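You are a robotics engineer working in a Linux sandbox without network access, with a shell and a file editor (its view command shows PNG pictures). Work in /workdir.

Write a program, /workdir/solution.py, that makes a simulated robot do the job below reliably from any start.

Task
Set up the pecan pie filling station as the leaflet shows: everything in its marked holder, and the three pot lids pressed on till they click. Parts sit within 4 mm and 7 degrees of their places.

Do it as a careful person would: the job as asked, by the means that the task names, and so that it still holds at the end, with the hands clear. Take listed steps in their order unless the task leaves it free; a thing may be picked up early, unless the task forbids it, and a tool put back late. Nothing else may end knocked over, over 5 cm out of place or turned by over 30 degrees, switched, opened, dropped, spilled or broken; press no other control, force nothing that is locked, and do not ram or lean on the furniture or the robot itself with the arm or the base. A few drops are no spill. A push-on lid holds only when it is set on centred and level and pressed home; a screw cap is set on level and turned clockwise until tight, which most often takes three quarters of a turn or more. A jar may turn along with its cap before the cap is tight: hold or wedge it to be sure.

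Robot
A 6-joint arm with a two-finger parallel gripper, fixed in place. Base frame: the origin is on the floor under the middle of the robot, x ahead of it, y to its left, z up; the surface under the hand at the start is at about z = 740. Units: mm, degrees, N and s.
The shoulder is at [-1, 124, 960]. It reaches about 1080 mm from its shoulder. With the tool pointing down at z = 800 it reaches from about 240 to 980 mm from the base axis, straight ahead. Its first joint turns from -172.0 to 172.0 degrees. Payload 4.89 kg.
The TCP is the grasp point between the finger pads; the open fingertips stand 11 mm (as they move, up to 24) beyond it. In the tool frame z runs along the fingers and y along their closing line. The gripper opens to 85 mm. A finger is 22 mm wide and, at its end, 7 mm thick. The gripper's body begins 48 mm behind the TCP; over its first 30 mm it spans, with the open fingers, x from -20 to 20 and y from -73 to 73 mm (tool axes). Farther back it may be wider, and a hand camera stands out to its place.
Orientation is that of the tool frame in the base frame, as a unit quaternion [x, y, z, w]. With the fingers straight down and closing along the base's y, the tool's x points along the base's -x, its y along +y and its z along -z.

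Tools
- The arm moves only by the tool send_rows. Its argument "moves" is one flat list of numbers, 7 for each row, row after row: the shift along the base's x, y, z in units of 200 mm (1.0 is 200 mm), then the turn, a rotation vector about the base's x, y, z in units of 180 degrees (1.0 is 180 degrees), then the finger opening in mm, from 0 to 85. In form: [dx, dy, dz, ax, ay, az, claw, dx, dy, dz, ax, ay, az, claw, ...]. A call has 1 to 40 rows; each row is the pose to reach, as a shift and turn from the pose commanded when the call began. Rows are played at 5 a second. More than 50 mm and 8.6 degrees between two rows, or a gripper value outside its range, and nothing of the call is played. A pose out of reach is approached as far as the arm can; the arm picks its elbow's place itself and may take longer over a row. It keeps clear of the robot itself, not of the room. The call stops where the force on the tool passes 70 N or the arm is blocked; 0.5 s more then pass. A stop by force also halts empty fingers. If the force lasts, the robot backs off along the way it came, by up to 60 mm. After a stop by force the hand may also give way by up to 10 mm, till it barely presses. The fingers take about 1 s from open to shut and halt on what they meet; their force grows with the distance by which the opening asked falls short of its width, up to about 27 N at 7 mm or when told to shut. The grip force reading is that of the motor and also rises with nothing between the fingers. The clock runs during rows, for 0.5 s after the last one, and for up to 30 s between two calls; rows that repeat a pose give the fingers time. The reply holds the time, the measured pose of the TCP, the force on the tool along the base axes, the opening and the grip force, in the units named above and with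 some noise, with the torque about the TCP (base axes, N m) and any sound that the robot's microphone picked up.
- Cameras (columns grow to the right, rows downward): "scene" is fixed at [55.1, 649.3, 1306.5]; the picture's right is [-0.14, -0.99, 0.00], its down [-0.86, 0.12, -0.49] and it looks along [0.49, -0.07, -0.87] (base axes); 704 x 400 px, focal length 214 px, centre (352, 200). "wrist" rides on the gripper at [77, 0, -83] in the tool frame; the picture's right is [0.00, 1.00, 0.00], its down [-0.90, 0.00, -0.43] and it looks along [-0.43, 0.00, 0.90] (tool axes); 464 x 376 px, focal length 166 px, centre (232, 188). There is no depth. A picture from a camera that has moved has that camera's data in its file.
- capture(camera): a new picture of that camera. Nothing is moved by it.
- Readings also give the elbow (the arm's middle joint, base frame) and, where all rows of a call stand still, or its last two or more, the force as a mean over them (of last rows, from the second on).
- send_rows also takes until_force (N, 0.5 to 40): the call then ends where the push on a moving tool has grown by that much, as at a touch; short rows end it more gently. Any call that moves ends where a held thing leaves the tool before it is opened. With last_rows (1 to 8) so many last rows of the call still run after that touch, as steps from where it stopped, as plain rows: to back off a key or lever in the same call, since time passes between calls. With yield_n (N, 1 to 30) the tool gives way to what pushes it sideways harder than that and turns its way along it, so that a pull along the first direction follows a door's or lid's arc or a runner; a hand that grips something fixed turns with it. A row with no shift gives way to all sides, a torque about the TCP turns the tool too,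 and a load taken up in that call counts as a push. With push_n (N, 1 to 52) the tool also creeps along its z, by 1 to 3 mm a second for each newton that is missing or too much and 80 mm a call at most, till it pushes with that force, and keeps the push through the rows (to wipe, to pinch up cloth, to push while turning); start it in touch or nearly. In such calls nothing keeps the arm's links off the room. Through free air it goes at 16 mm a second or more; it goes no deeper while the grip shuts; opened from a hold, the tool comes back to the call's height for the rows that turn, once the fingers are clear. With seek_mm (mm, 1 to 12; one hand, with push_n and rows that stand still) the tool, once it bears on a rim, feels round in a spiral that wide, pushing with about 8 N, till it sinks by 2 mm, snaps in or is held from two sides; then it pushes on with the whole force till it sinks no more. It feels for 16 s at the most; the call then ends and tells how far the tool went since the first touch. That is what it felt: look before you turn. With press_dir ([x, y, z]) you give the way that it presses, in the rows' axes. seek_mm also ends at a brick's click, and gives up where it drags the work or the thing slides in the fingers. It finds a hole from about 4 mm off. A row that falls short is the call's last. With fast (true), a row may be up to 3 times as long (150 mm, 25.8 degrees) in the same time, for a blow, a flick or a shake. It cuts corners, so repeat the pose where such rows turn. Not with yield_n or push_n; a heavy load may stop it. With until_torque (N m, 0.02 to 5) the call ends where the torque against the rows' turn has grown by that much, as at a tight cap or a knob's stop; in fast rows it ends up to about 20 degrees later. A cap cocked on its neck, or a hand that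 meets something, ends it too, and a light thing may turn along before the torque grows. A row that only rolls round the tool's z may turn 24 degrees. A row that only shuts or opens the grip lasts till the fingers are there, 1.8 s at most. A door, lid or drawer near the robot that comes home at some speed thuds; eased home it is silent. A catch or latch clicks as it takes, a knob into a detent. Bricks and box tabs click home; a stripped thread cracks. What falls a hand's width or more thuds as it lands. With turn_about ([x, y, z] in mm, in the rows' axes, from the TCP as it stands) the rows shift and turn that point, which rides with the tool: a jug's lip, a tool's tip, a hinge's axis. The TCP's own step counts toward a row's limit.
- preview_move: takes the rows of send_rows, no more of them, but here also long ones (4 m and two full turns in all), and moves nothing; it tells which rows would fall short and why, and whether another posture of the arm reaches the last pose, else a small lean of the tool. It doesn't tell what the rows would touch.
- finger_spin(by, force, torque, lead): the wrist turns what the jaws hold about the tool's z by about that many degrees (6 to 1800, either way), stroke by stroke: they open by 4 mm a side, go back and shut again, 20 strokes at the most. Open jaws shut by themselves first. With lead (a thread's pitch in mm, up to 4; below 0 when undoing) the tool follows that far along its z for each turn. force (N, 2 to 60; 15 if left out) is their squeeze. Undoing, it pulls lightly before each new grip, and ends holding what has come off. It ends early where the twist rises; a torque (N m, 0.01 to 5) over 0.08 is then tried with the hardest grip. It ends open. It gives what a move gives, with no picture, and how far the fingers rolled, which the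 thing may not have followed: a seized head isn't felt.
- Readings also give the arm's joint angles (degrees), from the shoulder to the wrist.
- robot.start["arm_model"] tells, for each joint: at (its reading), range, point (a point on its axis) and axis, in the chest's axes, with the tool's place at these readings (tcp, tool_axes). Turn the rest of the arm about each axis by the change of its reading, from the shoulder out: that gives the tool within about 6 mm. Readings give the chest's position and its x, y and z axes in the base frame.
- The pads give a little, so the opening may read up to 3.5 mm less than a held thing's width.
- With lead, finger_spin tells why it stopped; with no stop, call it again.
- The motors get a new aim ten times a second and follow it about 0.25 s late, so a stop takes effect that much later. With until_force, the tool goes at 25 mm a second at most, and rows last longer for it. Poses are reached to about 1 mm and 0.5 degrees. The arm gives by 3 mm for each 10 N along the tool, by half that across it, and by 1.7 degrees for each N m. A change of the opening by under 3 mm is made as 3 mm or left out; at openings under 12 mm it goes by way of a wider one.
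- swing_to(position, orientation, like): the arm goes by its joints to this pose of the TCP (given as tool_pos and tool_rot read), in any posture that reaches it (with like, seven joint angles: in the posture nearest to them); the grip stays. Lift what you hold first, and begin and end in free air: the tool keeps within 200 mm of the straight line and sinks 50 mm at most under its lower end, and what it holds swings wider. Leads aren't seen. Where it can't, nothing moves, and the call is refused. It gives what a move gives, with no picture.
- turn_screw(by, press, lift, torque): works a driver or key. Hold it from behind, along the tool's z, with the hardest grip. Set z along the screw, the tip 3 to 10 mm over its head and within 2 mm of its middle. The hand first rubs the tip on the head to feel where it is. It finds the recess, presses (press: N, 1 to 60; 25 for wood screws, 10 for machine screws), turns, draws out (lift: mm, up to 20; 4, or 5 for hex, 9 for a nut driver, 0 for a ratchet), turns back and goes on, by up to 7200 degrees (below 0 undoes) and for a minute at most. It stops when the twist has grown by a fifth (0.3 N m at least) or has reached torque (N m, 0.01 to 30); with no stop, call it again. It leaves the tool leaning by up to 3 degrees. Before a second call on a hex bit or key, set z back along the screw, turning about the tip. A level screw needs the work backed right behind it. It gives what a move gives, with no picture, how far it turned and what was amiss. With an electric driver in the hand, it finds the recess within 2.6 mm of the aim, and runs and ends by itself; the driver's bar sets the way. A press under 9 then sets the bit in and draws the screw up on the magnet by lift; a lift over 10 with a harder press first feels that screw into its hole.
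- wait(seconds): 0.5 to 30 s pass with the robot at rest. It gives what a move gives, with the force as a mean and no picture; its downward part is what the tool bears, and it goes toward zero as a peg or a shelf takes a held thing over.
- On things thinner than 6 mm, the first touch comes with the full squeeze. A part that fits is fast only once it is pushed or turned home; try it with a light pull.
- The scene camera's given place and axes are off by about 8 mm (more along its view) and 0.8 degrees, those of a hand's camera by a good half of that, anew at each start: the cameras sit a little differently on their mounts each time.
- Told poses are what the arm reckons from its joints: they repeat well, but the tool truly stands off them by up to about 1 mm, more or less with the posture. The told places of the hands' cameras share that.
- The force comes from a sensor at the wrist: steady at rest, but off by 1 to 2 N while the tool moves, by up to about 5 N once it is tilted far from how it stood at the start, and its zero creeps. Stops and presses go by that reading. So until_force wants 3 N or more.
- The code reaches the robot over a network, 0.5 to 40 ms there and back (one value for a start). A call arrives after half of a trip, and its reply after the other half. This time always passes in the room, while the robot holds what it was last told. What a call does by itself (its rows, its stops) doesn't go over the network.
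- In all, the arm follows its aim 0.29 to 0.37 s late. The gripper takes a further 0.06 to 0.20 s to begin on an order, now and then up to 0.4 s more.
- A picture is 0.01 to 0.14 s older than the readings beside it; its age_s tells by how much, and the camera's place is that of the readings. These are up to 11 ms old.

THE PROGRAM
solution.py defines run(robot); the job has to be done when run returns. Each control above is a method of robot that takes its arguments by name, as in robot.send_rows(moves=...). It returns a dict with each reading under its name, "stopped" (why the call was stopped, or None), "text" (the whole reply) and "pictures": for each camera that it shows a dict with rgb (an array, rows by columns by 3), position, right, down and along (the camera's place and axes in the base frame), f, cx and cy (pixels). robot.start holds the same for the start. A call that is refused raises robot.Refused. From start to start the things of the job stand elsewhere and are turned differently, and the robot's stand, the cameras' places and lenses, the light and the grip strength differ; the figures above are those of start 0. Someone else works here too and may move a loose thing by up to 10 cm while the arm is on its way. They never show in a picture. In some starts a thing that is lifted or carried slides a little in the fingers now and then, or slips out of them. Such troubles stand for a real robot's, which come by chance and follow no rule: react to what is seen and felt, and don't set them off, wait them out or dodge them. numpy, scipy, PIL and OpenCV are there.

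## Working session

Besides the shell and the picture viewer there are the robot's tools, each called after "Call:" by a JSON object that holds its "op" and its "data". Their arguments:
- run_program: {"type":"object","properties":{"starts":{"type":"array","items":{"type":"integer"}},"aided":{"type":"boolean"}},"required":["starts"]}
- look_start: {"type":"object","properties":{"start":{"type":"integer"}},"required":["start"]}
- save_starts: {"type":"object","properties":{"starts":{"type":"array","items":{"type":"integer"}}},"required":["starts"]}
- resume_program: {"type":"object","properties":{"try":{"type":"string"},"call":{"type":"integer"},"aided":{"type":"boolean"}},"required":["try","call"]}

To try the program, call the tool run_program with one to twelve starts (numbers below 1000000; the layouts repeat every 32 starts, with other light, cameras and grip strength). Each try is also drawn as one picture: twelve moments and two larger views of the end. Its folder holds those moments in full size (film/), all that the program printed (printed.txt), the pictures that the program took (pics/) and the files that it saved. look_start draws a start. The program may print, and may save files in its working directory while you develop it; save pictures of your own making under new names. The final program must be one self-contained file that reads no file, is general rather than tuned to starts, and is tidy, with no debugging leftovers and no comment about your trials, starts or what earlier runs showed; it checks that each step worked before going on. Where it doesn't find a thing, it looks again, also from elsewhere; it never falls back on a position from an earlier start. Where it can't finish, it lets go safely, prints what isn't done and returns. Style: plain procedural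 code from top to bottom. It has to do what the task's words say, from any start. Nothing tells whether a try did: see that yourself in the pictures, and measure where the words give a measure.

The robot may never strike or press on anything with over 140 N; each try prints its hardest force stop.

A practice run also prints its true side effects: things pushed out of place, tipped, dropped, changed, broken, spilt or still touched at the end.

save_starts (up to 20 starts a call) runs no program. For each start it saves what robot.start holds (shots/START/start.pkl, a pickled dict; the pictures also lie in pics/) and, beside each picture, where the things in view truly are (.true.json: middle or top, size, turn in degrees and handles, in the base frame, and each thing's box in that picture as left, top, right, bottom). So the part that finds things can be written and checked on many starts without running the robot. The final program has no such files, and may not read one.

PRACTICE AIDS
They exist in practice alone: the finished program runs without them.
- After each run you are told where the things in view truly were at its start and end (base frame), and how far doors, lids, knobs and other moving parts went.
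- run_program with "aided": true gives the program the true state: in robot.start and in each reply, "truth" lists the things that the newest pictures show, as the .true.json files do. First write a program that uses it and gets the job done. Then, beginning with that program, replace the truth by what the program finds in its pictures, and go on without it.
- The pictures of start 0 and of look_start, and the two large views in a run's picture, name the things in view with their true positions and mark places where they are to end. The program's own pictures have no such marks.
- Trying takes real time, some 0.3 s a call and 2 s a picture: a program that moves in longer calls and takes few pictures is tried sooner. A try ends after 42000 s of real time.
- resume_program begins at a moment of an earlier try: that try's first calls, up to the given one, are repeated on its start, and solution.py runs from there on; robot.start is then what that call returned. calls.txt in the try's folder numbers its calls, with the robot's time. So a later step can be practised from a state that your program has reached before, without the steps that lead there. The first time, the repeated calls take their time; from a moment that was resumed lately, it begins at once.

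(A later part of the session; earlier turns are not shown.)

View /workdir/runs/040_start4994/film.png

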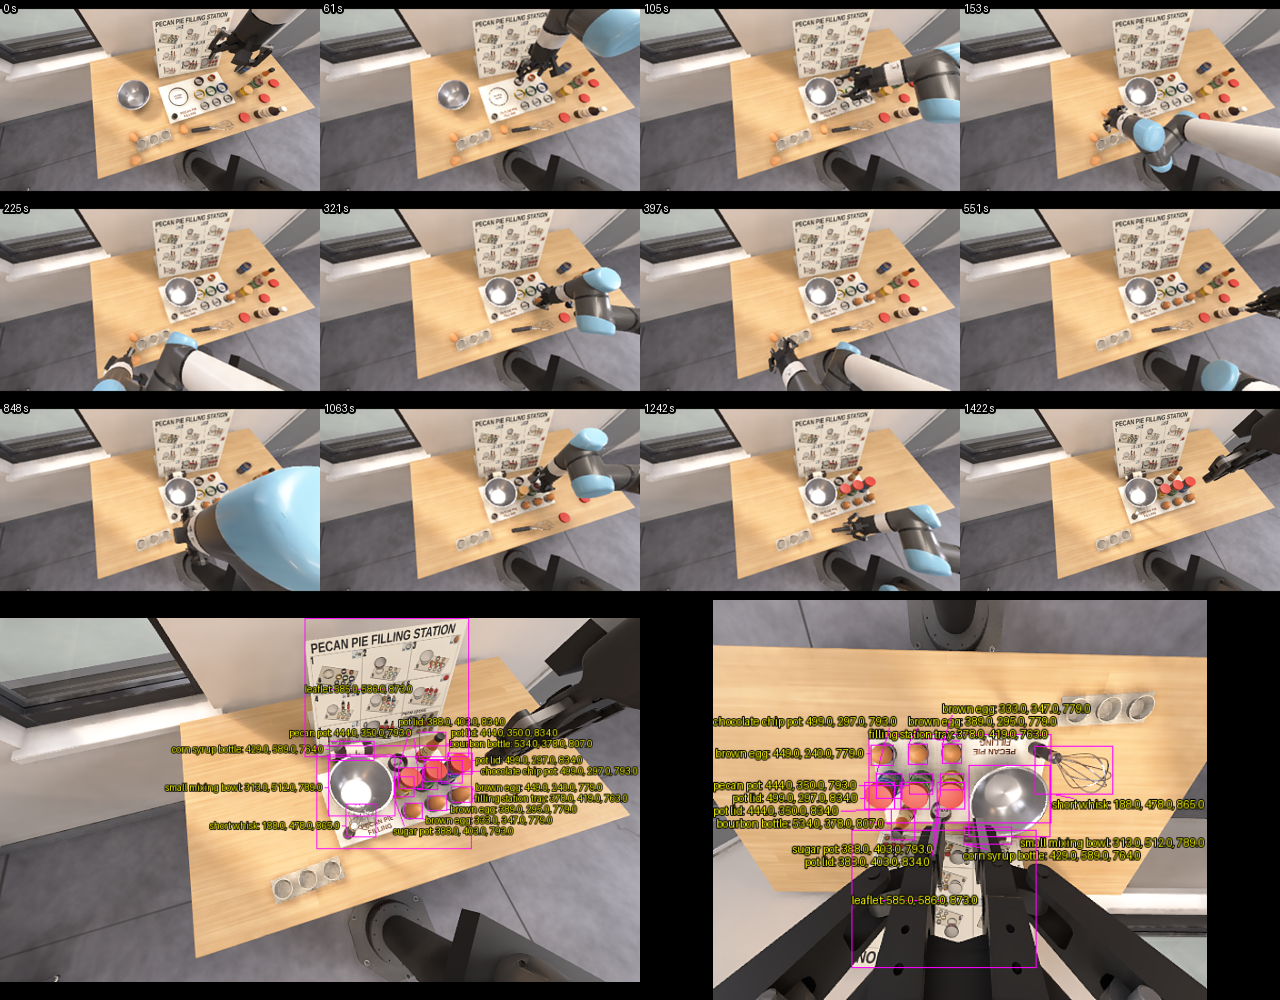

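```bash
cd /workdir; md5sum solution.py dev/clean2.py; wc -l src/*; ls runs/040_start5009; tail -5 runs/040_start5009/calls.txt; cat runs/040_start5009/printed.txt
```

```text
b8e29293ea3f9eec22431aee857ce503  solution.py
b8e29293ea3f9eec22431aee857ce503  dev/clean2.py
  205 src/1_shapes.py
  236 src/2_arm.py
  215 src/3_camera.py
  220 src/4_find.py
  460 src/5_handle.py
  171 src/6_run.py
 1507 total
calls.txt
film
film.png
pics
printed.txt
solution.py
765 1106.9 s preview_move
766 1109.5 s send_rows
767 1109.5 s capture
768 1110.7 s preview_move
769 1114.1 s send_rows
bowl: 3.5 mm aside, -0.4 mm high, 1.0 degrees
egg 3: the tray is not where it was
egg 3: 2.2 mm aside, -1.6 mm high, 4.5 degrees
egg 3: 1.9 mm aside, -1.8 mm high, 4.9 degrees
egg 3: 2.9 mm aside, -3.0 mm high, 8.2 degrees
egg 3: 2.7 mm aside, -1.4 mm high, 7.6 degrees
egg 3: 1.3 mm aside, -2.6 mm high, 2.8 degrees
egg 2: 2.3 mm aside, -1.5 mm high, 5.5 degrees
egg 2: 2.2 mm aside, -1.5 mm high, 3.2 degrees
egg 1: 2.0 mm aside, -2.3 mm high, 5.9 degrees
egg 1: 2.6 mm aside, -1.7 mm high, 5.6 degrees
egg 1: 2.4 mm aside, -1.7 mm high, 4.3 degrees
egg 1: 2.6 mm aside, -1.6 mm high, 5.2 degrees
egg 1: 2.3 mm aside, -2.0 mm high, 3.4 degrees
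egg 3: 2.1 mm aside, -1.5 mm high, 3.2 degrees
egg 2: 2.3 mm aside, -1.5 mm high, 3.3 degrees
egg 1: 2.3 mm aside, -2.5 mm high, 3.4 degrees
syrup: 0.9 mm aside, -0.6 mm high, 0.6 degrees
bourbon: 1.0 mm aside, -1.1 mm high, 0.6 degrees
sugar: 0.4 mm aside, -1.0 mm high, 1.4 degrees
pecans: 0.7 mm aside, -1.1 mm high, 0.6 degrees
chocolate: 0.9 mm aside, -1.2 mm high, 0.6 degrees
whisk: 0.8 mm aside, -0.8 mm high, 1.4 degrees
egg 3: 2.2 mm aside, -1.0 mm high, 2.8 degrees
egg 2: 2.3 mm aside, -1.3 mm high, 4.1 degrees
egg 1: 2.7 mm aside, -1.0 mm high, 3.6 degrees
done
```

```bash
cd /workdir; cat src/1_shapes.py src/2_arm.py src/3_camera.py
```

```text
"""Sets up the pecan pie filling station: bowl, eggs, bottles, pots, lids and whisk, in the leaflet's order.

Every thing has a model. The model is found in the wrist camera's pictures by its colours, fitted there by its
edges, and used to keep the hand clear of it. Lengths are in mm, angles in degrees and forces in N.
"""
from itertools import islice, product, takewhile
from types import SimpleNamespace as Record

import cv2
import numpy as np
from scipy.ndimage import gaussian_filter1d
from scipy.spatial.transform import Rotation

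TABLE = 740.0
TABLE_SIZE = (1280, 700)
TRAY_TOP = TABLE + 11.6
UP = np.array([0.0, 0.0, 1.0])
AXIS = np.array([60.0, 0.0, 960.0])      # where the arm's first two joints cross
CAMERA = np.array([77.0, 0.0, -83.0])    # the wrist camera in the tool's axes

state = Record()


class Trouble(Exception):
    """A step did not work out."""


# ---------------------------------------------------------------- vectors

def unit(v):
    v = np.asarray(v, float)
    return v / (np.linalg.norm(v, axis=-1, keepdims=True) + 1e-12)


def turn(axis, angle):
    return Rotation.from_rotvec(unit(axis) * np.radians(angle)).as_matrix()


def heading(angle):
    return np.array([np.cos(np.radians(angle)), np.sin(np.radians(angle)), 0.0])


def bearing(v):
    return np.degrees(np.arctan2(v[1], v[0]))


def between(a, b):
    return np.degrees(np.arccos(np.clip(unit(a) @ unit(b), -1, 1)))


def wrap(angle):
    return (angle + 180) % 360 - 180


def swing(a, b):
    """The shortest rotation that takes direction a to direction b."""
    return turn(np.cross(a, b), between(a, b))


def axes(z, x):
    z = unit(z)
    x = unit(x - z * (z @ x))
    return np.column_stack([x, np.cross(z, x), z])


def pointing_down(yaw, pitch=0.0):
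    """The tool's axes with the fingers down, or pitched away from the camera's side."""
    return turn(UP, yaw) @ turn([0, 1, 0], 180 - pitch)


# ---------------------------------------------------------------- models

def turned(rows, at=(0, 0, 0)):
    """A solid of revolution from rows of radius, height and the colour of the stretch that begins there."""
    profile = np.array([row[:2] for row in rows], float)
    size = profile.max(0)
    mirrored = profile - [[3, 0]] * (profile[:, :1] < 0.01)
    mask = np.zeros((int(size[1] * 4) + 240, int(size[0] * 4) + 120), np.uint8)
    cv2.fillPoly(mask, [np.round((mirrored + [0, 30]) * 64).astype(np.int32)], 1, shift=4)
    field = (cv2.distanceTransform(1 - mask, cv2.DIST_L2, 5) - cv2.distanceTransform(mask, cv2.DIST_L2, 5)) / 4
    return Record(profile=profile, colours=[row[2] for row in rows[:-1]], field=field, at=np.array(at, float),
                  middle=at + UP * size[1] / 2, span=np.hypot(size[0], size[1] / 2))


def ring(at, radius, height, colour, taper=0.0, wall=3.0):
    return turned([(radius - taper, 0, None), (radius - taper + wall, 0, colour), (radius + wall, height, colour),
                   (radius, height, colour), (radius - taper, 0, None)], at)


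def slab(at, size, colour, lean=0.0):
    """A box whose top face, of that colour, has its middle at the given point."""
    rot = turn([1, 0, 0], lean)
    half = np.array(size) / 2
    return Record(profile=None, colour=colour, at=np.array(at, float), half=half, rot=rot,
                  middle=at - rot[:, 2] * half[2], span=np.linalg.norm(half))


def pot(label, filling):
    return [turned([(0, 0, None), (25, 0, 'clear'), (27, 3, 'clear'), (27, 44.2, label), (27, 66.5, 'clear'),
                    (27, 69, 'clear'), (24.3, 74, 'clear'), (24.3, 84, filling), (0, 84, None)])]


def ovoid():
    s = -np.cos(np.linspace(0, np.pi, 25))
    radius = 21.1 * np.sqrt(1 - s * s) * (1 - 0.13 * s + 0.006 * s * s)
    return [turned([(r, 28.6 * (1 + z), 'shell') for r, z in zip(radius, s)])]


HOLDERS = {'bowl': ring((-110, 22, 0), 55.7, 6, 'black'),
           'egg 1': ring((18, -80, 0), 21.35, 13.8, 'grey', wall=2.55),
           'egg 2': ring((95, -80, 0), 21.35, 13.8, 'grey', wall=2.55),
           'egg 3': ring((172, -80, 0), 21.35, 13.8, 'grey', wall=2.55),
           'syrup': ring((50, 78, 0), 25, 22, 'brown'),
           'bourbon': ring((140, 78, 0), 18, 22, 'orange'),
           'sugar': ring((18, -5, 0), 28.2, 18, 'yellow'),
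           'pecans': ring((95, -5, 0), 28.2, 18, 'green'),
           'chocolate': ring((172, -5, 0), 28.2, 18, 'blue'),
           'whisk': ring((-178, -88, 0), 12, 34, 'black')}

MODELS = {
    'tray': [slab((0, 0, 0), (418, 234, 12), 'white')] + list(HOLDERS.values()),
    'leaflet': [slab((0, -23, 131.5), (423, 296, 40), 'paper', lean=60.3), slab((0, 10, 12), (423, 180, 12), None)],
    'flat': [slab((0, 0, 3), (195, 60, 3), 'pulp')] + [ring((x, 0, 3), 21.5, 16, 'pulp', 5) for x in (-65, 0, 65)],
    'bowl': [turned([(0, 0, None), (43, 0, 'mirror'), (57, 10, 'mirror'), (67, 25, 'mirror'), (75, 45, 'mirror'),
                     (82, 70, 'mirror'), (89.3, 75.3, 'mirror'), (83, 75.5, 'steel'), (0, 75.5, None)])],
    'egg': ovoid(),
    'cup': [HOLDERS['egg 1']],
    'syrup': [turned([(0, 0, None), (21.6, 0, 'syrup'), (24.1, 2, 'syrup'), (24.1, 29.3, 'cream'), (24.1, 87, 'syrup'),
                      (18.3, 95, 'syrup'), (10.2, 109, 'syrup'), (10.2, 121, None), (12.2, 121, 'cap'),
                      (12.2, 135, 'cap'), (0, 135, None)])],
    'bourbon': [turned([(0, 0, None), (14.7, 0, 'amber'), (16.8, 2, 'amber'), (16.8, 29.4, 'cream'),
                        (16.8, 64.6, 'amber'), (12.9, 78, 'amber'), (11.6, 82, 'amber'), (11.6, 98.7, 'black'),
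                        (11.6, 111.5, 'black'), (0, 111.5, None)])],
    'sugar': pot('yellow', 'sugar'),
    'pecans': pot('green', 'pecans'),
    'chocolate': pot('blue', 'chocolate'),
    'lid': [turned([(0, 0, None), (28.7, 0, 'red'), (28.7, 14, 'red'), (0, 14, None)])],
    'whisk': [turned([(0, 0, None), (8.4, 0, 'black'), (10.6, 3, 'black'), (10.6, 93, 'collar'),
                      (10, 107.4, 'collar'), (7.2, 110.4, None), (0, 110.4, None)]),
              turned([(0, 0, None), (5.5, 0, 'wire'), (15, 39, 'wire'), (26, 84, 'wire'), (20, 106, 'wire'),
                      (0, 116, None)], (0, 0, 111))]}

FIXTURES = ('tray', 'leaflet', 'flat')
POTS = ('sugar', 'pecans', 'chocolate')


def new_thing(kind, pos, rot):
    return Record(kind=kind, pos=np.array(pos, float), rot=np.array(rot, float), place=None, measured=False)


def part_distance(part, points):
    """How far points in the thing's own axes lie outside one of its parts."""
    if part.profile is None:
        beyond = np.abs((points - part.middle) @ part.rot) - part.half
        return np.linalg.norm(np.maximum(beyond, 0), axis=1) + np.minimum(beyond.max(1), 0)
    points = points - part.at
    row, column = (points[:, 2] + 30) * 4, np.hypot(points[:, 0], points[:, 1]) * 4
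    i = np.clip(row + 0.5, 0, part.field.shape[0] - 1).astype(int)
    j = np.minimum(column + 0.5, part.field.shape[1] - 1).astype(int)
    return part.field[i, j] + np.maximum(np.hypot(row - i, column - j) - 1, 0) / 4


def distance(points, things, limit):
    """How far each point lies from the nearest of the things, up to a limit."""
    flat = points.reshape(-1, 3)
    result = np.full(len(flat), float(limit))
    if not len(flat):
        return result.reshape(points.shape[:-1])
    low, high, square = flat.min(0), flat.max(0), (flat * flat).sum(1)
    for thing in things:
        for part in MODELS[thing.kind]:
            middle, span = thing.pos + thing.rot @ part.middle, part.span + limit
            if np.linalg.norm(middle - np.clip(middle, low, high)) < span:
                near = np.flatnonzero(square - 2 * flat @ middle < span * span - middle @ middle)
                result[near] = np.minimum(result[near], part_distance(part, (flat[near] - thing.pos) @ thing.rot))
    return result.reshape(points.shape[:-1])


def on_profile(part, t, angle):
    """Points of a solid of revolution; t counts along the rows of its profile."""
    rows = np.arange(len(part.profile))
    r, z = np.interp(t, rows, part.profile[:, 0]), np.interp(t, rows, part.profile[:, 1])
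    return part.at + np.column_stack([r * np.cos(angle), r * np.sin(angle), z])


def skin(thing, step=6.0):
    """Points all over a round thing."""
    points = []
    for part in MODELS[thing.kind]:
        lengths = np.r_[0, np.cumsum(np.hypot(*np.diff(part.profile, axis=0).T))]
        rows = np.arange(len(lengths))
        t = np.r_[rows, np.interp(np.arange(0, lengths[-1], step * 1.5), lengths, rows)]
        count = int(part.profile[:, 0].max() * 6.3 / step / 4 + 1) * 4
        points.append(on_profile(part, np.repeat(t, count), np.tile(np.arange(count) * 2 * np.pi / count, len(t))))
    return thing.pos + np.vstack(points) @ thing.rot.T


def middle_of(thing):
    return thing.pos + thing.rot @ MODELS[thing.kind][0].middle


def tilt_of(thing):
    return between(thing.rot[:, 2], UP)


# ---------------------------------------------------------------- the hand and the arm

def fingertip(opening):
    """How far the fingertips stand beyond the TCP."""
    return np.interp(opening, [0, 30, 43, 55, 70, 85], [24.2, 23.5, 22.2, 20.2, 16.5, 11])


def hand_boxes(opening):
    """The hand as boxes in the tool's axes: lower corner, upper corner and the room that each one wants."""
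    tip, y = fingertip(opening), opening / 2
    finger = [((-11, y, tip - 12), (11, y + 7.5, tip), 1.5), ((-11, y, tip - 38), (11, y + 12, tip - 12), 2.5),
              ((-14, y, tip - 48), (14, y + 20, tip - 38), 4), ((-20, y - 6, -55), (20, y + 31, tip - 48), 5),
              ((-20, 30, -100), (20, max(y + 31, 62), -55), 5)]
    other = [((a[0], -b[1], a[2]), (b[0], -a[1], b[2]), room) for a, b, room in finger]
    return finger + other + [((-20, -42, -80), (20, 42, -48), 4), ((-36, -42, -200), (36, 42, -80), 6),
                             ((-56, -17, -122), (-32, 17, -85), 6), ((36, -10, -130), (66, 10, -105), 6),
                             ((63, -15, -118), (99, 15, -85), 6)]


def hand_points(opening):
    """Points on the hand's faces in the tool's axes, and the room that each one wants."""
    opening = round(opening)
    if opening not in state.hands:
        points, rooms = [], []
        for low, high, room in hand_boxes(opening):
            lines = [np.linspace(a, b, int((b - a) / (3.5 * room)) + 2) for a, b in zip(low, high)]
            grid = np.stack(np.meshgrid(*lines), -1).reshape(-1, 3)
            grid = grid[(np.isclose(grid, low) | np.isclose(grid, high)).any(1)]
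            points.append(grid)
            rooms.append(np.full(len(grid), room))
        state.hands[opening] = np.vstack(points), np.concatenate(rooms)
    return state.hands[opening]


def posture(pos, rot):
    """The last joint's angle, the nearness to the arm's limits and points along the arm; None if out of reach."""
    tool = rot[:, 2]
    wrist = pos - 242 * tool - AXIS
    if np.hypot(*wrist[:2]) < 230:
        return None
    out = heading(bearing(wrist) - np.degrees(np.arcsin(133.3 / np.hypot(*wrist[:2]))))
    side = np.array([-out[1], out[0], 0])
    droop = np.arctan2(-tool @ out, -tool[2])
    link = np.cos(droop) * out - np.sin(droop) * UP
    knuckle = wrist - 99.7 * link
    x, z = knuckle @ out, knuckle[2]
    if x < 168 or np.hypot(x, z) > 812 or abs(tool @ side) > 0.92:
        return None
    bend = np.arccos((x * x + z * z - 425 ** 2 - 392.2 ** 2) / (2 * 425 * 392.2))
    lift = np.arctan2(x, z) - np.arctan2(392.2 * np.sin(bend), 425 + 392.2 * np.cos(bend))
    roll = np.degrees(np.arctan2(rot[:, 0] @ np.cross(link, tool), rot[:, 0] @ -link))
    if abs(roll) > 170 or np.degrees(lift) < -13 or not -60 < np.degrees(lift + bend - droop) < 265:
        return None
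    elbow, end = 425 * (np.sin(lift) * out + np.cos(lift) * UP), x * out + z * UP
    points = [*np.linspace(elbow, end, 6), (end + knuckle) / 2, knuckle, knuckle + 20 * side, wrist, wrist + 50 * tool]
    strain = max(abs(roll) - 120, 210 - x, 400 * (abs(tool @ side) - 0.75), 0) / 6
    return Record(roll=roll, strain=strain, points=AXIS + points)


def clearance(poses, opening, things, load=None, limit=25.0):
    """For each pose, the room to spare round the arm, the hand and its load (points in the tool's axes)."""
    arms = [posture(*pose) for pose in poses]
    result = np.full(len(poses), -999.0)
    able = [i for i, arm in enumerate(arms) if arm]
    if able:
        points, rooms = hand_points(opening)
        if load is not None:
            points, rooms = np.vstack([points, load]), np.r_[rooms, np.zeros(len(load))]
        hand = np.array([poses[i][0] + points @ poses[i][1].T for i in able])
        arm = np.array([arms[i].points for i in able])
        gaps = np.minimum(distance(hand, things, limit + 6) - rooms, 8 * (hand[..., 2] - TABLE - rooms + 0.5))
        arm_gaps = np.minimum(distance(arm, things, limit + 70), arm[..., 2] - TABLE) - 70
        result[able] = np.minimum(np.minimum(gaps.min(1), arm_gaps.min(1)), limit)
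    return result


def yaw_of(rot):
    return bearing(-(swing(rot[:, 2], -UP) @ rot)[:, 0])


def line(start, end, step=45.0, angle=7.5, curved=False):
    """Poses from one pose to another, straight or curving round the robot, in steps of at most that size."""
    (p0, r0), (p1, r1) = start, end
    yaw, roll = yaw_of(r0), wrap(yaw_of(r1) - yaw_of(r0))
    sweep = wrap(bearing(p1 - AXIS) - bearing(p0 - AXIS)) * curved
    count = int(max(np.linalg.norm(p1 - p0) / step, max(abs(roll), between(r0[:, 2], r1[:, 2])) / angle)) + 1
    while True:
        poses = [(AXIS + turn(UP, sweep * f) @ ((p0 - AXIS) * (1 - f) + turn(UP, -sweep) @ (p1 - AXIS) * f),
                  swing(-UP, r0[:, 2] * (1 - f) + r1[:, 2] * f) @ pointing_down(yaw + roll * f))
                 for f in np.arange(count + 1) / count]
        if all(np.linalg.norm(a[0] - b[0]) <= step and np.trace(a[1].T @ b[1]) >= 1 + 2 * np.cos(np.radians(angle))
               for a, b in zip(poses, poses[1:])):
            return poses[1:]
        count += count // 5 + 1


def note(reply):
    """Keeps the readings of a reply; a held thing goes along with the tool."""
    state.reply = reply
    heard = [row for row in reply['text'].split('\n') if row.startswith('heard')]
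    state.clicks += any('snap' in row or 'click' in row for row in heard)
    state.tool = np.array(reply['tool_pos'], float), Rotation.from_quat(reply['tool_rot']).as_matrix()
    if state.held:
        pos, rot = state.tool
        state.held.pos, state.held.rot = pos + rot @ state.in_hand[0], rot @ state.in_hand[1]


def rows_for(poses):
    """The rows for these poses; the turns count on past half a turn."""
    pos, rot = state.aim
    rows, last = [], np.zeros(3)
    for p, r in poses:
        spin = Rotation.from_matrix(r @ rot.T).as_rotvec() / np.pi
        last = spin if np.linalg.norm(spin - last) < 1 else spin - 2 * unit(spin)
        rows += [*(p - pos) / 200, *last, state.opening]
    return [float(value) for value in rows]


def play(poses, opening=None, **options):
    """Sends the tool through the poses. Returns why it was stopped, or None."""
< truncated lines 326-366 >
...g in state.things if not any(thing is one for one in but)]


def load_points():
    return (skin(state.held) - state.tool[0]) @ state.tool[1] if state.held else None


def lifted(pose, height):
    """A pose raised to a height, and drawn in or out as far as the arm needs for that."""
    pos, rot = pose
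    out = heading(bearing(pos - AXIS))
    for by in (0, -20, 20, -45, 45, -80, 80, -130, 130):
        above = np.r_[pos[:2], height] + by * out
        if posture(above, rot) and posture(above + 0.3 * by * out, rot):
            return above, rot
    return pose


def detours(start, goal):
    """Yields the corners of ways between two poses: direct, or up, across and down, lowest first."""
    yield [start, goal]
    yaw = yaw_of(start[1]) + wrap(yaw_of(goal[1]) - yaw_of(start[1])) / 2
    for extra in (0, 20, 40, 60, 90, 120, 160, 200, 250, 300):
        height = max(start[0][2], goal[0][2]) + extra
        first, last = lifted(start, height), lifted(goal, height)
        yield [start, first, last, goal]
        middle = ((first[0] + last[0]) / 2 - AXIS)[:2]
        middle = np.r_[AXIS[:2] + unit(middle) * np.clip(np.hypot(*middle), 480, 760), height]
        for half_turn in (0, 180):
            yield [start, first, (middle, pointing_down(yaw + half_turn)), last, goal]


def through(corners, step, angle):
    return [pose for a, b in zip(corners, corners[1:]) if not (np.allclose(a[0], b[0]) and np.allclose(a[1], b[1]))
            for pose in line(a, b, step, angle, curved=True)] or corners[-1:]


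def within_reach(poses):
    """Asks the robot whether its arm can follow these poses."""
    sparse = poses[::-(len(poses) // 40 + 1)][::-1]
    return 'fall short' not in state.robot.preview_move(moves=rows_for(sparse))['text']


def route(goal):
    """The lowest way to a pose that keeps well clear of everything, or else the clearest; None if there is none."""
    things, load, opening = others(state.held), load_points(), state.reply['opening']
    ends = [state.aim, goal]
    end_gaps = clearance(ends, opening, things, load)
    best, best_gap = None, -3.0
    for corners in detours(*ends):
        rows = through(corners, 35 if state.held else 46, 8.2)
        arms = [posture(*pose) for pose in rows]
        if not all(arms) or any(abs(a.roll - b.roll) > 40 for a, b in zip(arms, arms[1:])):
            continue
        poses = through(corners, 14, 6)
        wanted = np.full(len(poses), 20.0)
        for end, gap in zip(ends, end_gaps):
            away = np.array([np.hypot(*(p - end[0])[:2]) + 1.5 * between(r[:, 0], end[1][:, 0]) for p, r in poses])
            wanted = np.minimum(wanted, np.clip(gap, -6, 3) - 1 + away / 3)
        gaps = clearance(poses, opening, things, load)
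        gap = (gaps - wanted)[gaps > -999].min(initial=0)
        if gap > best_gap and within_reach(rows):
            best, best_gap = rows, gap
            if gap >= 0:
                break
    return best


def travel(goal):
    poses = route(goal)
    if poses is None:
        state.shunned.append(goal)
        raise Trouble('there is no clear way for the arm')
    move(poses)


# ---------------------------------------------------------------- the wrist camera

def take_view():
    picture = state.robot.capture(camera='wrist')['pictures']['wrist']
    return new_view(picture, state.tool, state.reply['opening'])


def new_view(picture, tool, opening):
    """A picture with its camera's data, its colours for finding edges, and its tints against the table's wood."""
    rgb = picture['rgb'].astype(np.float32)
    logs = np.log(cv2.GaussianBlur(rgb, (0, 0), 0.6) + 12)
    tints = np.dstack([logs.mean(2), logs[..., 0] - logs[..., 1], logs[..., 2] - logs[..., 1]])
    wood = (np.abs(tints - [5.1, 0.2, -0.33]) < [0.6, 0.13, 0.2]).all(2)
    if wood.mean() > 0.03:
        state.wood = np.median(tints[wood], axis=0)
    frame = np.column_stack([picture[name] for name in ('right', 'down', 'along')])
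    return Record(lab=cv2.cvtColor(rgb / 255, cv2.COLOR_RGB2Lab) * np.float32([0.45, 1, 1]),
                  tints=(tints - state.wood).astype(np.float32), maps={}, tool=tool, opening=opening,
                  pos=np.array(picture['position'], float), rot=Rotation.from_matrix(frame).as_matrix(),
                  f=picture['f'], centre=np.array([picture['cx'], picture['cy']]) - 0.5)


def camera(view):
    """Where the camera truly was: its told pose, corrected by the fitted mount."""
    return (view.pos + view.rot @ state.mount[:3],
            view.rot @ Rotation.from_rotvec(np.radians(state.mount[3:])).as_matrix())


def project(view, points):
    eye, rot = camera(view)
    seen = (points - eye) @ rot
    return seen[..., :2] / np.maximum(seen[..., 2:], 0.01) * view.f + view.centre


def pixels(image, places):
    """The image's values at these places, which may lie between pixels; nothing outside it."""
    places = np.clip(places, -9, 9999).astype(np.float32)
    return cv2.remap(image, places[..., 0], places[..., 1], cv2.INTER_LINEAR)


def behind_hand(view, points, margin):
    pos, rot = view.tool
    eye = (camera(view)[0] - pos) @ rot
    rays = (points - pos) @ rot - eye
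    hidden = np.zeros(len(points), bool)
    for low, high, _ in hand_boxes(view.opening)[:-2]:
        a, b = (np.array(low) - margin - eye) / (rays + 1e-9), (np.array(high) + margin - eye) / (rays + 1e-9)
        hidden |= np.maximum(np.minimum(a, b).max(1), 0) < np.minimum(np.maximum(a, b).min(1), 1)
    return hidden


def in_sight(view, points, thing, itself=None):
    """Which points of a thing the camera sees: in the picture, and behind neither the hand nor any thing."""
    places = project(view, points)
    seen = (places > 4).all(1) & (places < 2 * view.centre - 4).all(1) & ~behind_hand(view, points, 1.5)
    steps = np.r_[np.arange(1.5, 40, 1.5), np.arange(40, 200, 6)]
    rays = camera(view)[0] - points[seen]
    steps = np.minimum(steps, np.linalg.norm(rays, axis=1)[:, None])
    along = points[seen, None] + steps[..., None] * unit(rays)[:, None]
    rest = [one for one in others(thing, itself) if one is not state.held or np.allclose(view.tool[0], state.tool[0])]
    seen[seen] = (distance(along, [thing], 1).min(1) > -0.7) & (distance(along[:, 3:], rest, 1).min(1) > 0)
    return seen


def viewpoints(target, reach, yaw, slope, aside):
    """Poses that show a point so far aside of the picture's middle, the nearest to the wanted yaw and slope first."""
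    options = []
    for swerve, steep, farther in product(range(-180, 180, 10 if reach < 100 else 20), (25, 35, 45, 55, 65, 77, 88),
                                          (1.0, 1.2, 1.6, 2.0)):
        rot = pointing_down(yaw + swerve, 64.5 + aside - steep)
        eye = target + reach * farther * (UP * np.sin(np.radians(steep))
                                          - heading(yaw + swerve) * np.cos(np.radians(steep)))
        cost = abs(swerve) / 30 + abs(steep - slope) / 10 + 5 * (farther - 1)
        options.append((cost, eye - rot @ CAMERA, rot))
    return [option[1:] for option in sorted(options, key=lambda option: option[0])]


def look(target, reach, yaw, slope, lowest=TABLE + 40, subject=None, taken=()):
    """Takes a picture of a point from about that distance, direction and slope.

    Nothing may stand before the subject, and the direction is none of those of the views taken."""
    opening, room, aside = (20, 7, 22) if reach < 100 else (85, 16, 12.5)
    poses = [pose for pose in viewpoints(target, reach, yaw, slope, aside) if lowest < pose[0][2] < 1160
             and all(abs(pose[1][:, 1] @ view.tool[1][:, 1]) < 0.85 for view in taken)]
    if subject:
        eyes = np.array([pos + rot @ CAMERA for pos, rot in poses])
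        sights = np.linspace(target + 30 * unit(eyes - target), eyes, 16)
        poses = [pose for pose, gap in zip(poses, distance(sights, others(subject), 20).min(0)) if gap > 10]
    if opening < state.opening:
        set_fingers(opening)
    for first in range(0, len(poses), 20):
        batch = poses[first:first + 20]
        for pose, gap in zip(batch, clearance(batch, opening, others())):
            way = route(pose) if gap > room else None
            if way:
                move(way)
                set_fingers(opening)
                return take_view()
    raise Trouble('there is no place to look from')


# ---------------------------------------------------------------- fitting a model to the edges in pictures

FAINT = {None: 0.0, 'wire': 0.0, 'clear': 0.3, 'sugar': 0.3, 'pecans': 0.3, 'chocolate': 0.3}
ANY_WAY = [4, 4, 3, 8, 8, 8]


def slab_outline(part, eye, step):
    """Rows of a point, the edge's direction and its weight, along the top face's sides that turn from the eye."""
    rows = []
    for across, along in ((0, 1), (1, 0)):
        for side in (-1, 1):
            middle, way = part.at + side * part.half[across] * part.rot[:, across], part.rot[:, along]
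            if part.colour and side * unit(eye - middle) @ part.rot[:, across] < 0.1:
                end = part.half[along] - 5
                rows += [np.r_[middle + by * way, way, 1] for by in np.arange(-end, end, 2 * step)]
    return rows


def round_outline(part, eye, step):
    """Such rows for a round part: where its surface turns from the eye, and where it changes colour."""
    eye = eye - part.at
    away, side = np.hypot(*eye[:2]) + 1e-6, np.arctan2(eye[1], eye[0])
    r, z = part.profile.T
    dr, dz = np.diff(r), np.diff(z)
    offset = r[:-1] * dz + dr * (eye[2] - z[:-1])
    weights = [FAINT.get(colour, 1.0) for colour in part.colours]
    rows = []
    for i, colour in enumerate(part.colours):
        if weights[i] and abs(offset[i]) < abs(dz[i]) * away:
            count = int(np.hypot(dr[i], dz[i]) / step) + 1
            angles = side + np.repeat([-1, 1], count) * np.arccos(offset[i] / dz[i] / away)
            points = on_profile(part, i + np.tile(np.arange(count) + 0.5, 2) / count, angles)
            ways = unit(np.column_stack([dr[i] * np.cos(angles), dr[i] * np.sin(angles), np.full(2 * count, dz[i])]))
            rows.append(np.column_stack([points, ways, np.full(2 * count, weights[i])]))
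        if r[i] > 1 and max(weights[i - 1], weights[i]):
            angles = np.arange(0, 2 * np.pi, step / r[i])
            before, after = (dz[k] * away * np.cos(angles) > offset[k] for k in (i - 1, i))
            angles = side + angles[(before != after) | (before & (colour != part.colours[i - 1]))]
            rows.append(np.column_stack([on_profile(part, np.full(len(angles), i), angles), -np.sin(angles),
                                         np.cos(angles), 0 * angles, 0 * angles + max(weights[i - 1], weights[i])]))
    return rows


def outline(thing, view, itself=None):
    """The points where a thing should show an edge, the edges' normals in the picture, and their weights."""
    eye = (camera(view)[0] - thing.pos) @ thing.rot
    rows = [np.zeros((0, 7))]
    for part in MODELS[thing.kind]:
        step = 2 * np.linalg.norm(eye - part.middle) / view.f
        rows += (slab_outline if part.profile is None else round_outline)(part, eye, step)
    rows = np.vstack(rows)
    sideways = np.linalg.norm(np.cross(rows[:, 3:6], unit(rows[:, :3] - eye)), axis=1)
    points = thing.pos + rows[:, :3] @ thing.rot.T
    keep = in_sight(view, points, thing, itself) & (sideways > 0.2)
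    points, ways = points[keep], rows[keep, 3:6] @ thing.rot.T
    normals = unit(project(view, points + 0.1 * ways) - project(view, points)) @ [[0, 1], [-1, 0]]
    return points, normals, (rows[:, 6] * sideways)[keep]


def edge_offsets(view, places, normals, width):
    """How far along each normal the strongest edge lies, and whether there is one."""
    steps = np.arange(-width - 1, width + 1.01, 0.25)
    across = places[:, None] + steps[:, None] * normals[:, None]
    values = sum(pixels(view.lab, across + k * (normals @ [[0, 1], [-1, 0]])[:, None]) for k in (-1, 0, 1)) / 3
    strength = 4 * np.linalg.norm(gaussian_filter1d(values, 2.2, axis=1, order=1), axis=2)
    peaks = (strength[:, 4:-4] >= strength[:, 3:-5]) & (strength[:, 4:-4] > strength[:, 5:-3])
    merit = peaks * strength[:, 4:-4] * (1 - 0.5 * (steps[4:-4] / width) ** 2)
    rows, best = np.arange(len(places)), merit.argmax(1) + 4
    a, b, c = (strength[rows, best + k] for k in (-1, 0, 1))
    return steps[best] + np.clip((a - c) / (2 * (a - 2 * b + c) - 1e-9), -1, 1) / 4, merit.max(1) > 1.3


def fit(thing, views, freedom, widths=(4, 2.5, 1.5, 1.5), frame=np.eye(3), pivot=None, mount=(0, 0), itself=None):
    """Moves a thing, and if asked the camera's mount, till its outline lies on the edges in the views.

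    Freedom is how far it may be expected to shift along and turn about the frame's axes. Returns the share of the
    outline that found an edge, the length of outline in sight, and the mean error in pixels."""
    spread = np.r_[freedom, np.repeat(mount, 3)].astype(float)
    gone = np.zeros(12)
    for width in widths:
        centre = middle_of(thing) if pivot is None else pivot
        slopes, offsets, weights, total = [np.zeros((0, 12))], [[]], [[]], 1e-6
        for view in views:
            points, normals, weight = outline(thing, view, itself)
            if len(points) < 6:
                continue
            places = project(view, points)
            offset, found = edge_offsets(view, places, normals, width)
            eye, rot = camera(view)
            pull = np.column_stack([normals * view.f, -(normals * (places - view.centre)).sum(1)]) @ rot.T
            depth = (points - eye) @ rot[:, 2]
            coarse = np.maximum(1, 0.8 * view.f / depth)
            pull /= (depth * coarse)[:, None]
            slopes.append(np.hstack([pull @ frame, np.radians(np.cross(points - centre, pull)) @ frame,
                                     -pull @ view.rot, -np.radians(np.cross(points - eye, pull)) @ rot]))
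            offsets.append(offset / coarse)
            weights.append(weight * found)
            total += weight.sum()
        slopes, offsets, weights = np.vstack(slopes) * spread, np.concatenate(offsets), np.concatenate(weights)
        change = np.zeros(12)
        for scale in (width, width / 2, width / 3, width / 4, width / 4):
            trust = weights / (1 + ((offsets - slopes @ change) / scale) ** 2)
            stiffness = slopes.T @ (slopes * trust[:, None]) + np.eye(12)
            change = np.linalg.solve(stiffness, slopes.T @ (trust * offsets) - gone)
        gone += change
        left = np.abs(offsets - slopes @ change)
        share, error = weights[left < 0.7].sum() / total, weights @ np.minimum(left, 0.7) / (weights.sum() + 1e-6)
        change *= spread
        spin = Rotation.from_rotvec(frame @ np.radians(change[3:6])).as_matrix()
        thing.pos, thing.rot = centre + spin @ (thing.pos - centre) + frame @ change[:3], spin @ thing.rot
        state.mount = state.mount + change[6:]
    return share, total, error
```

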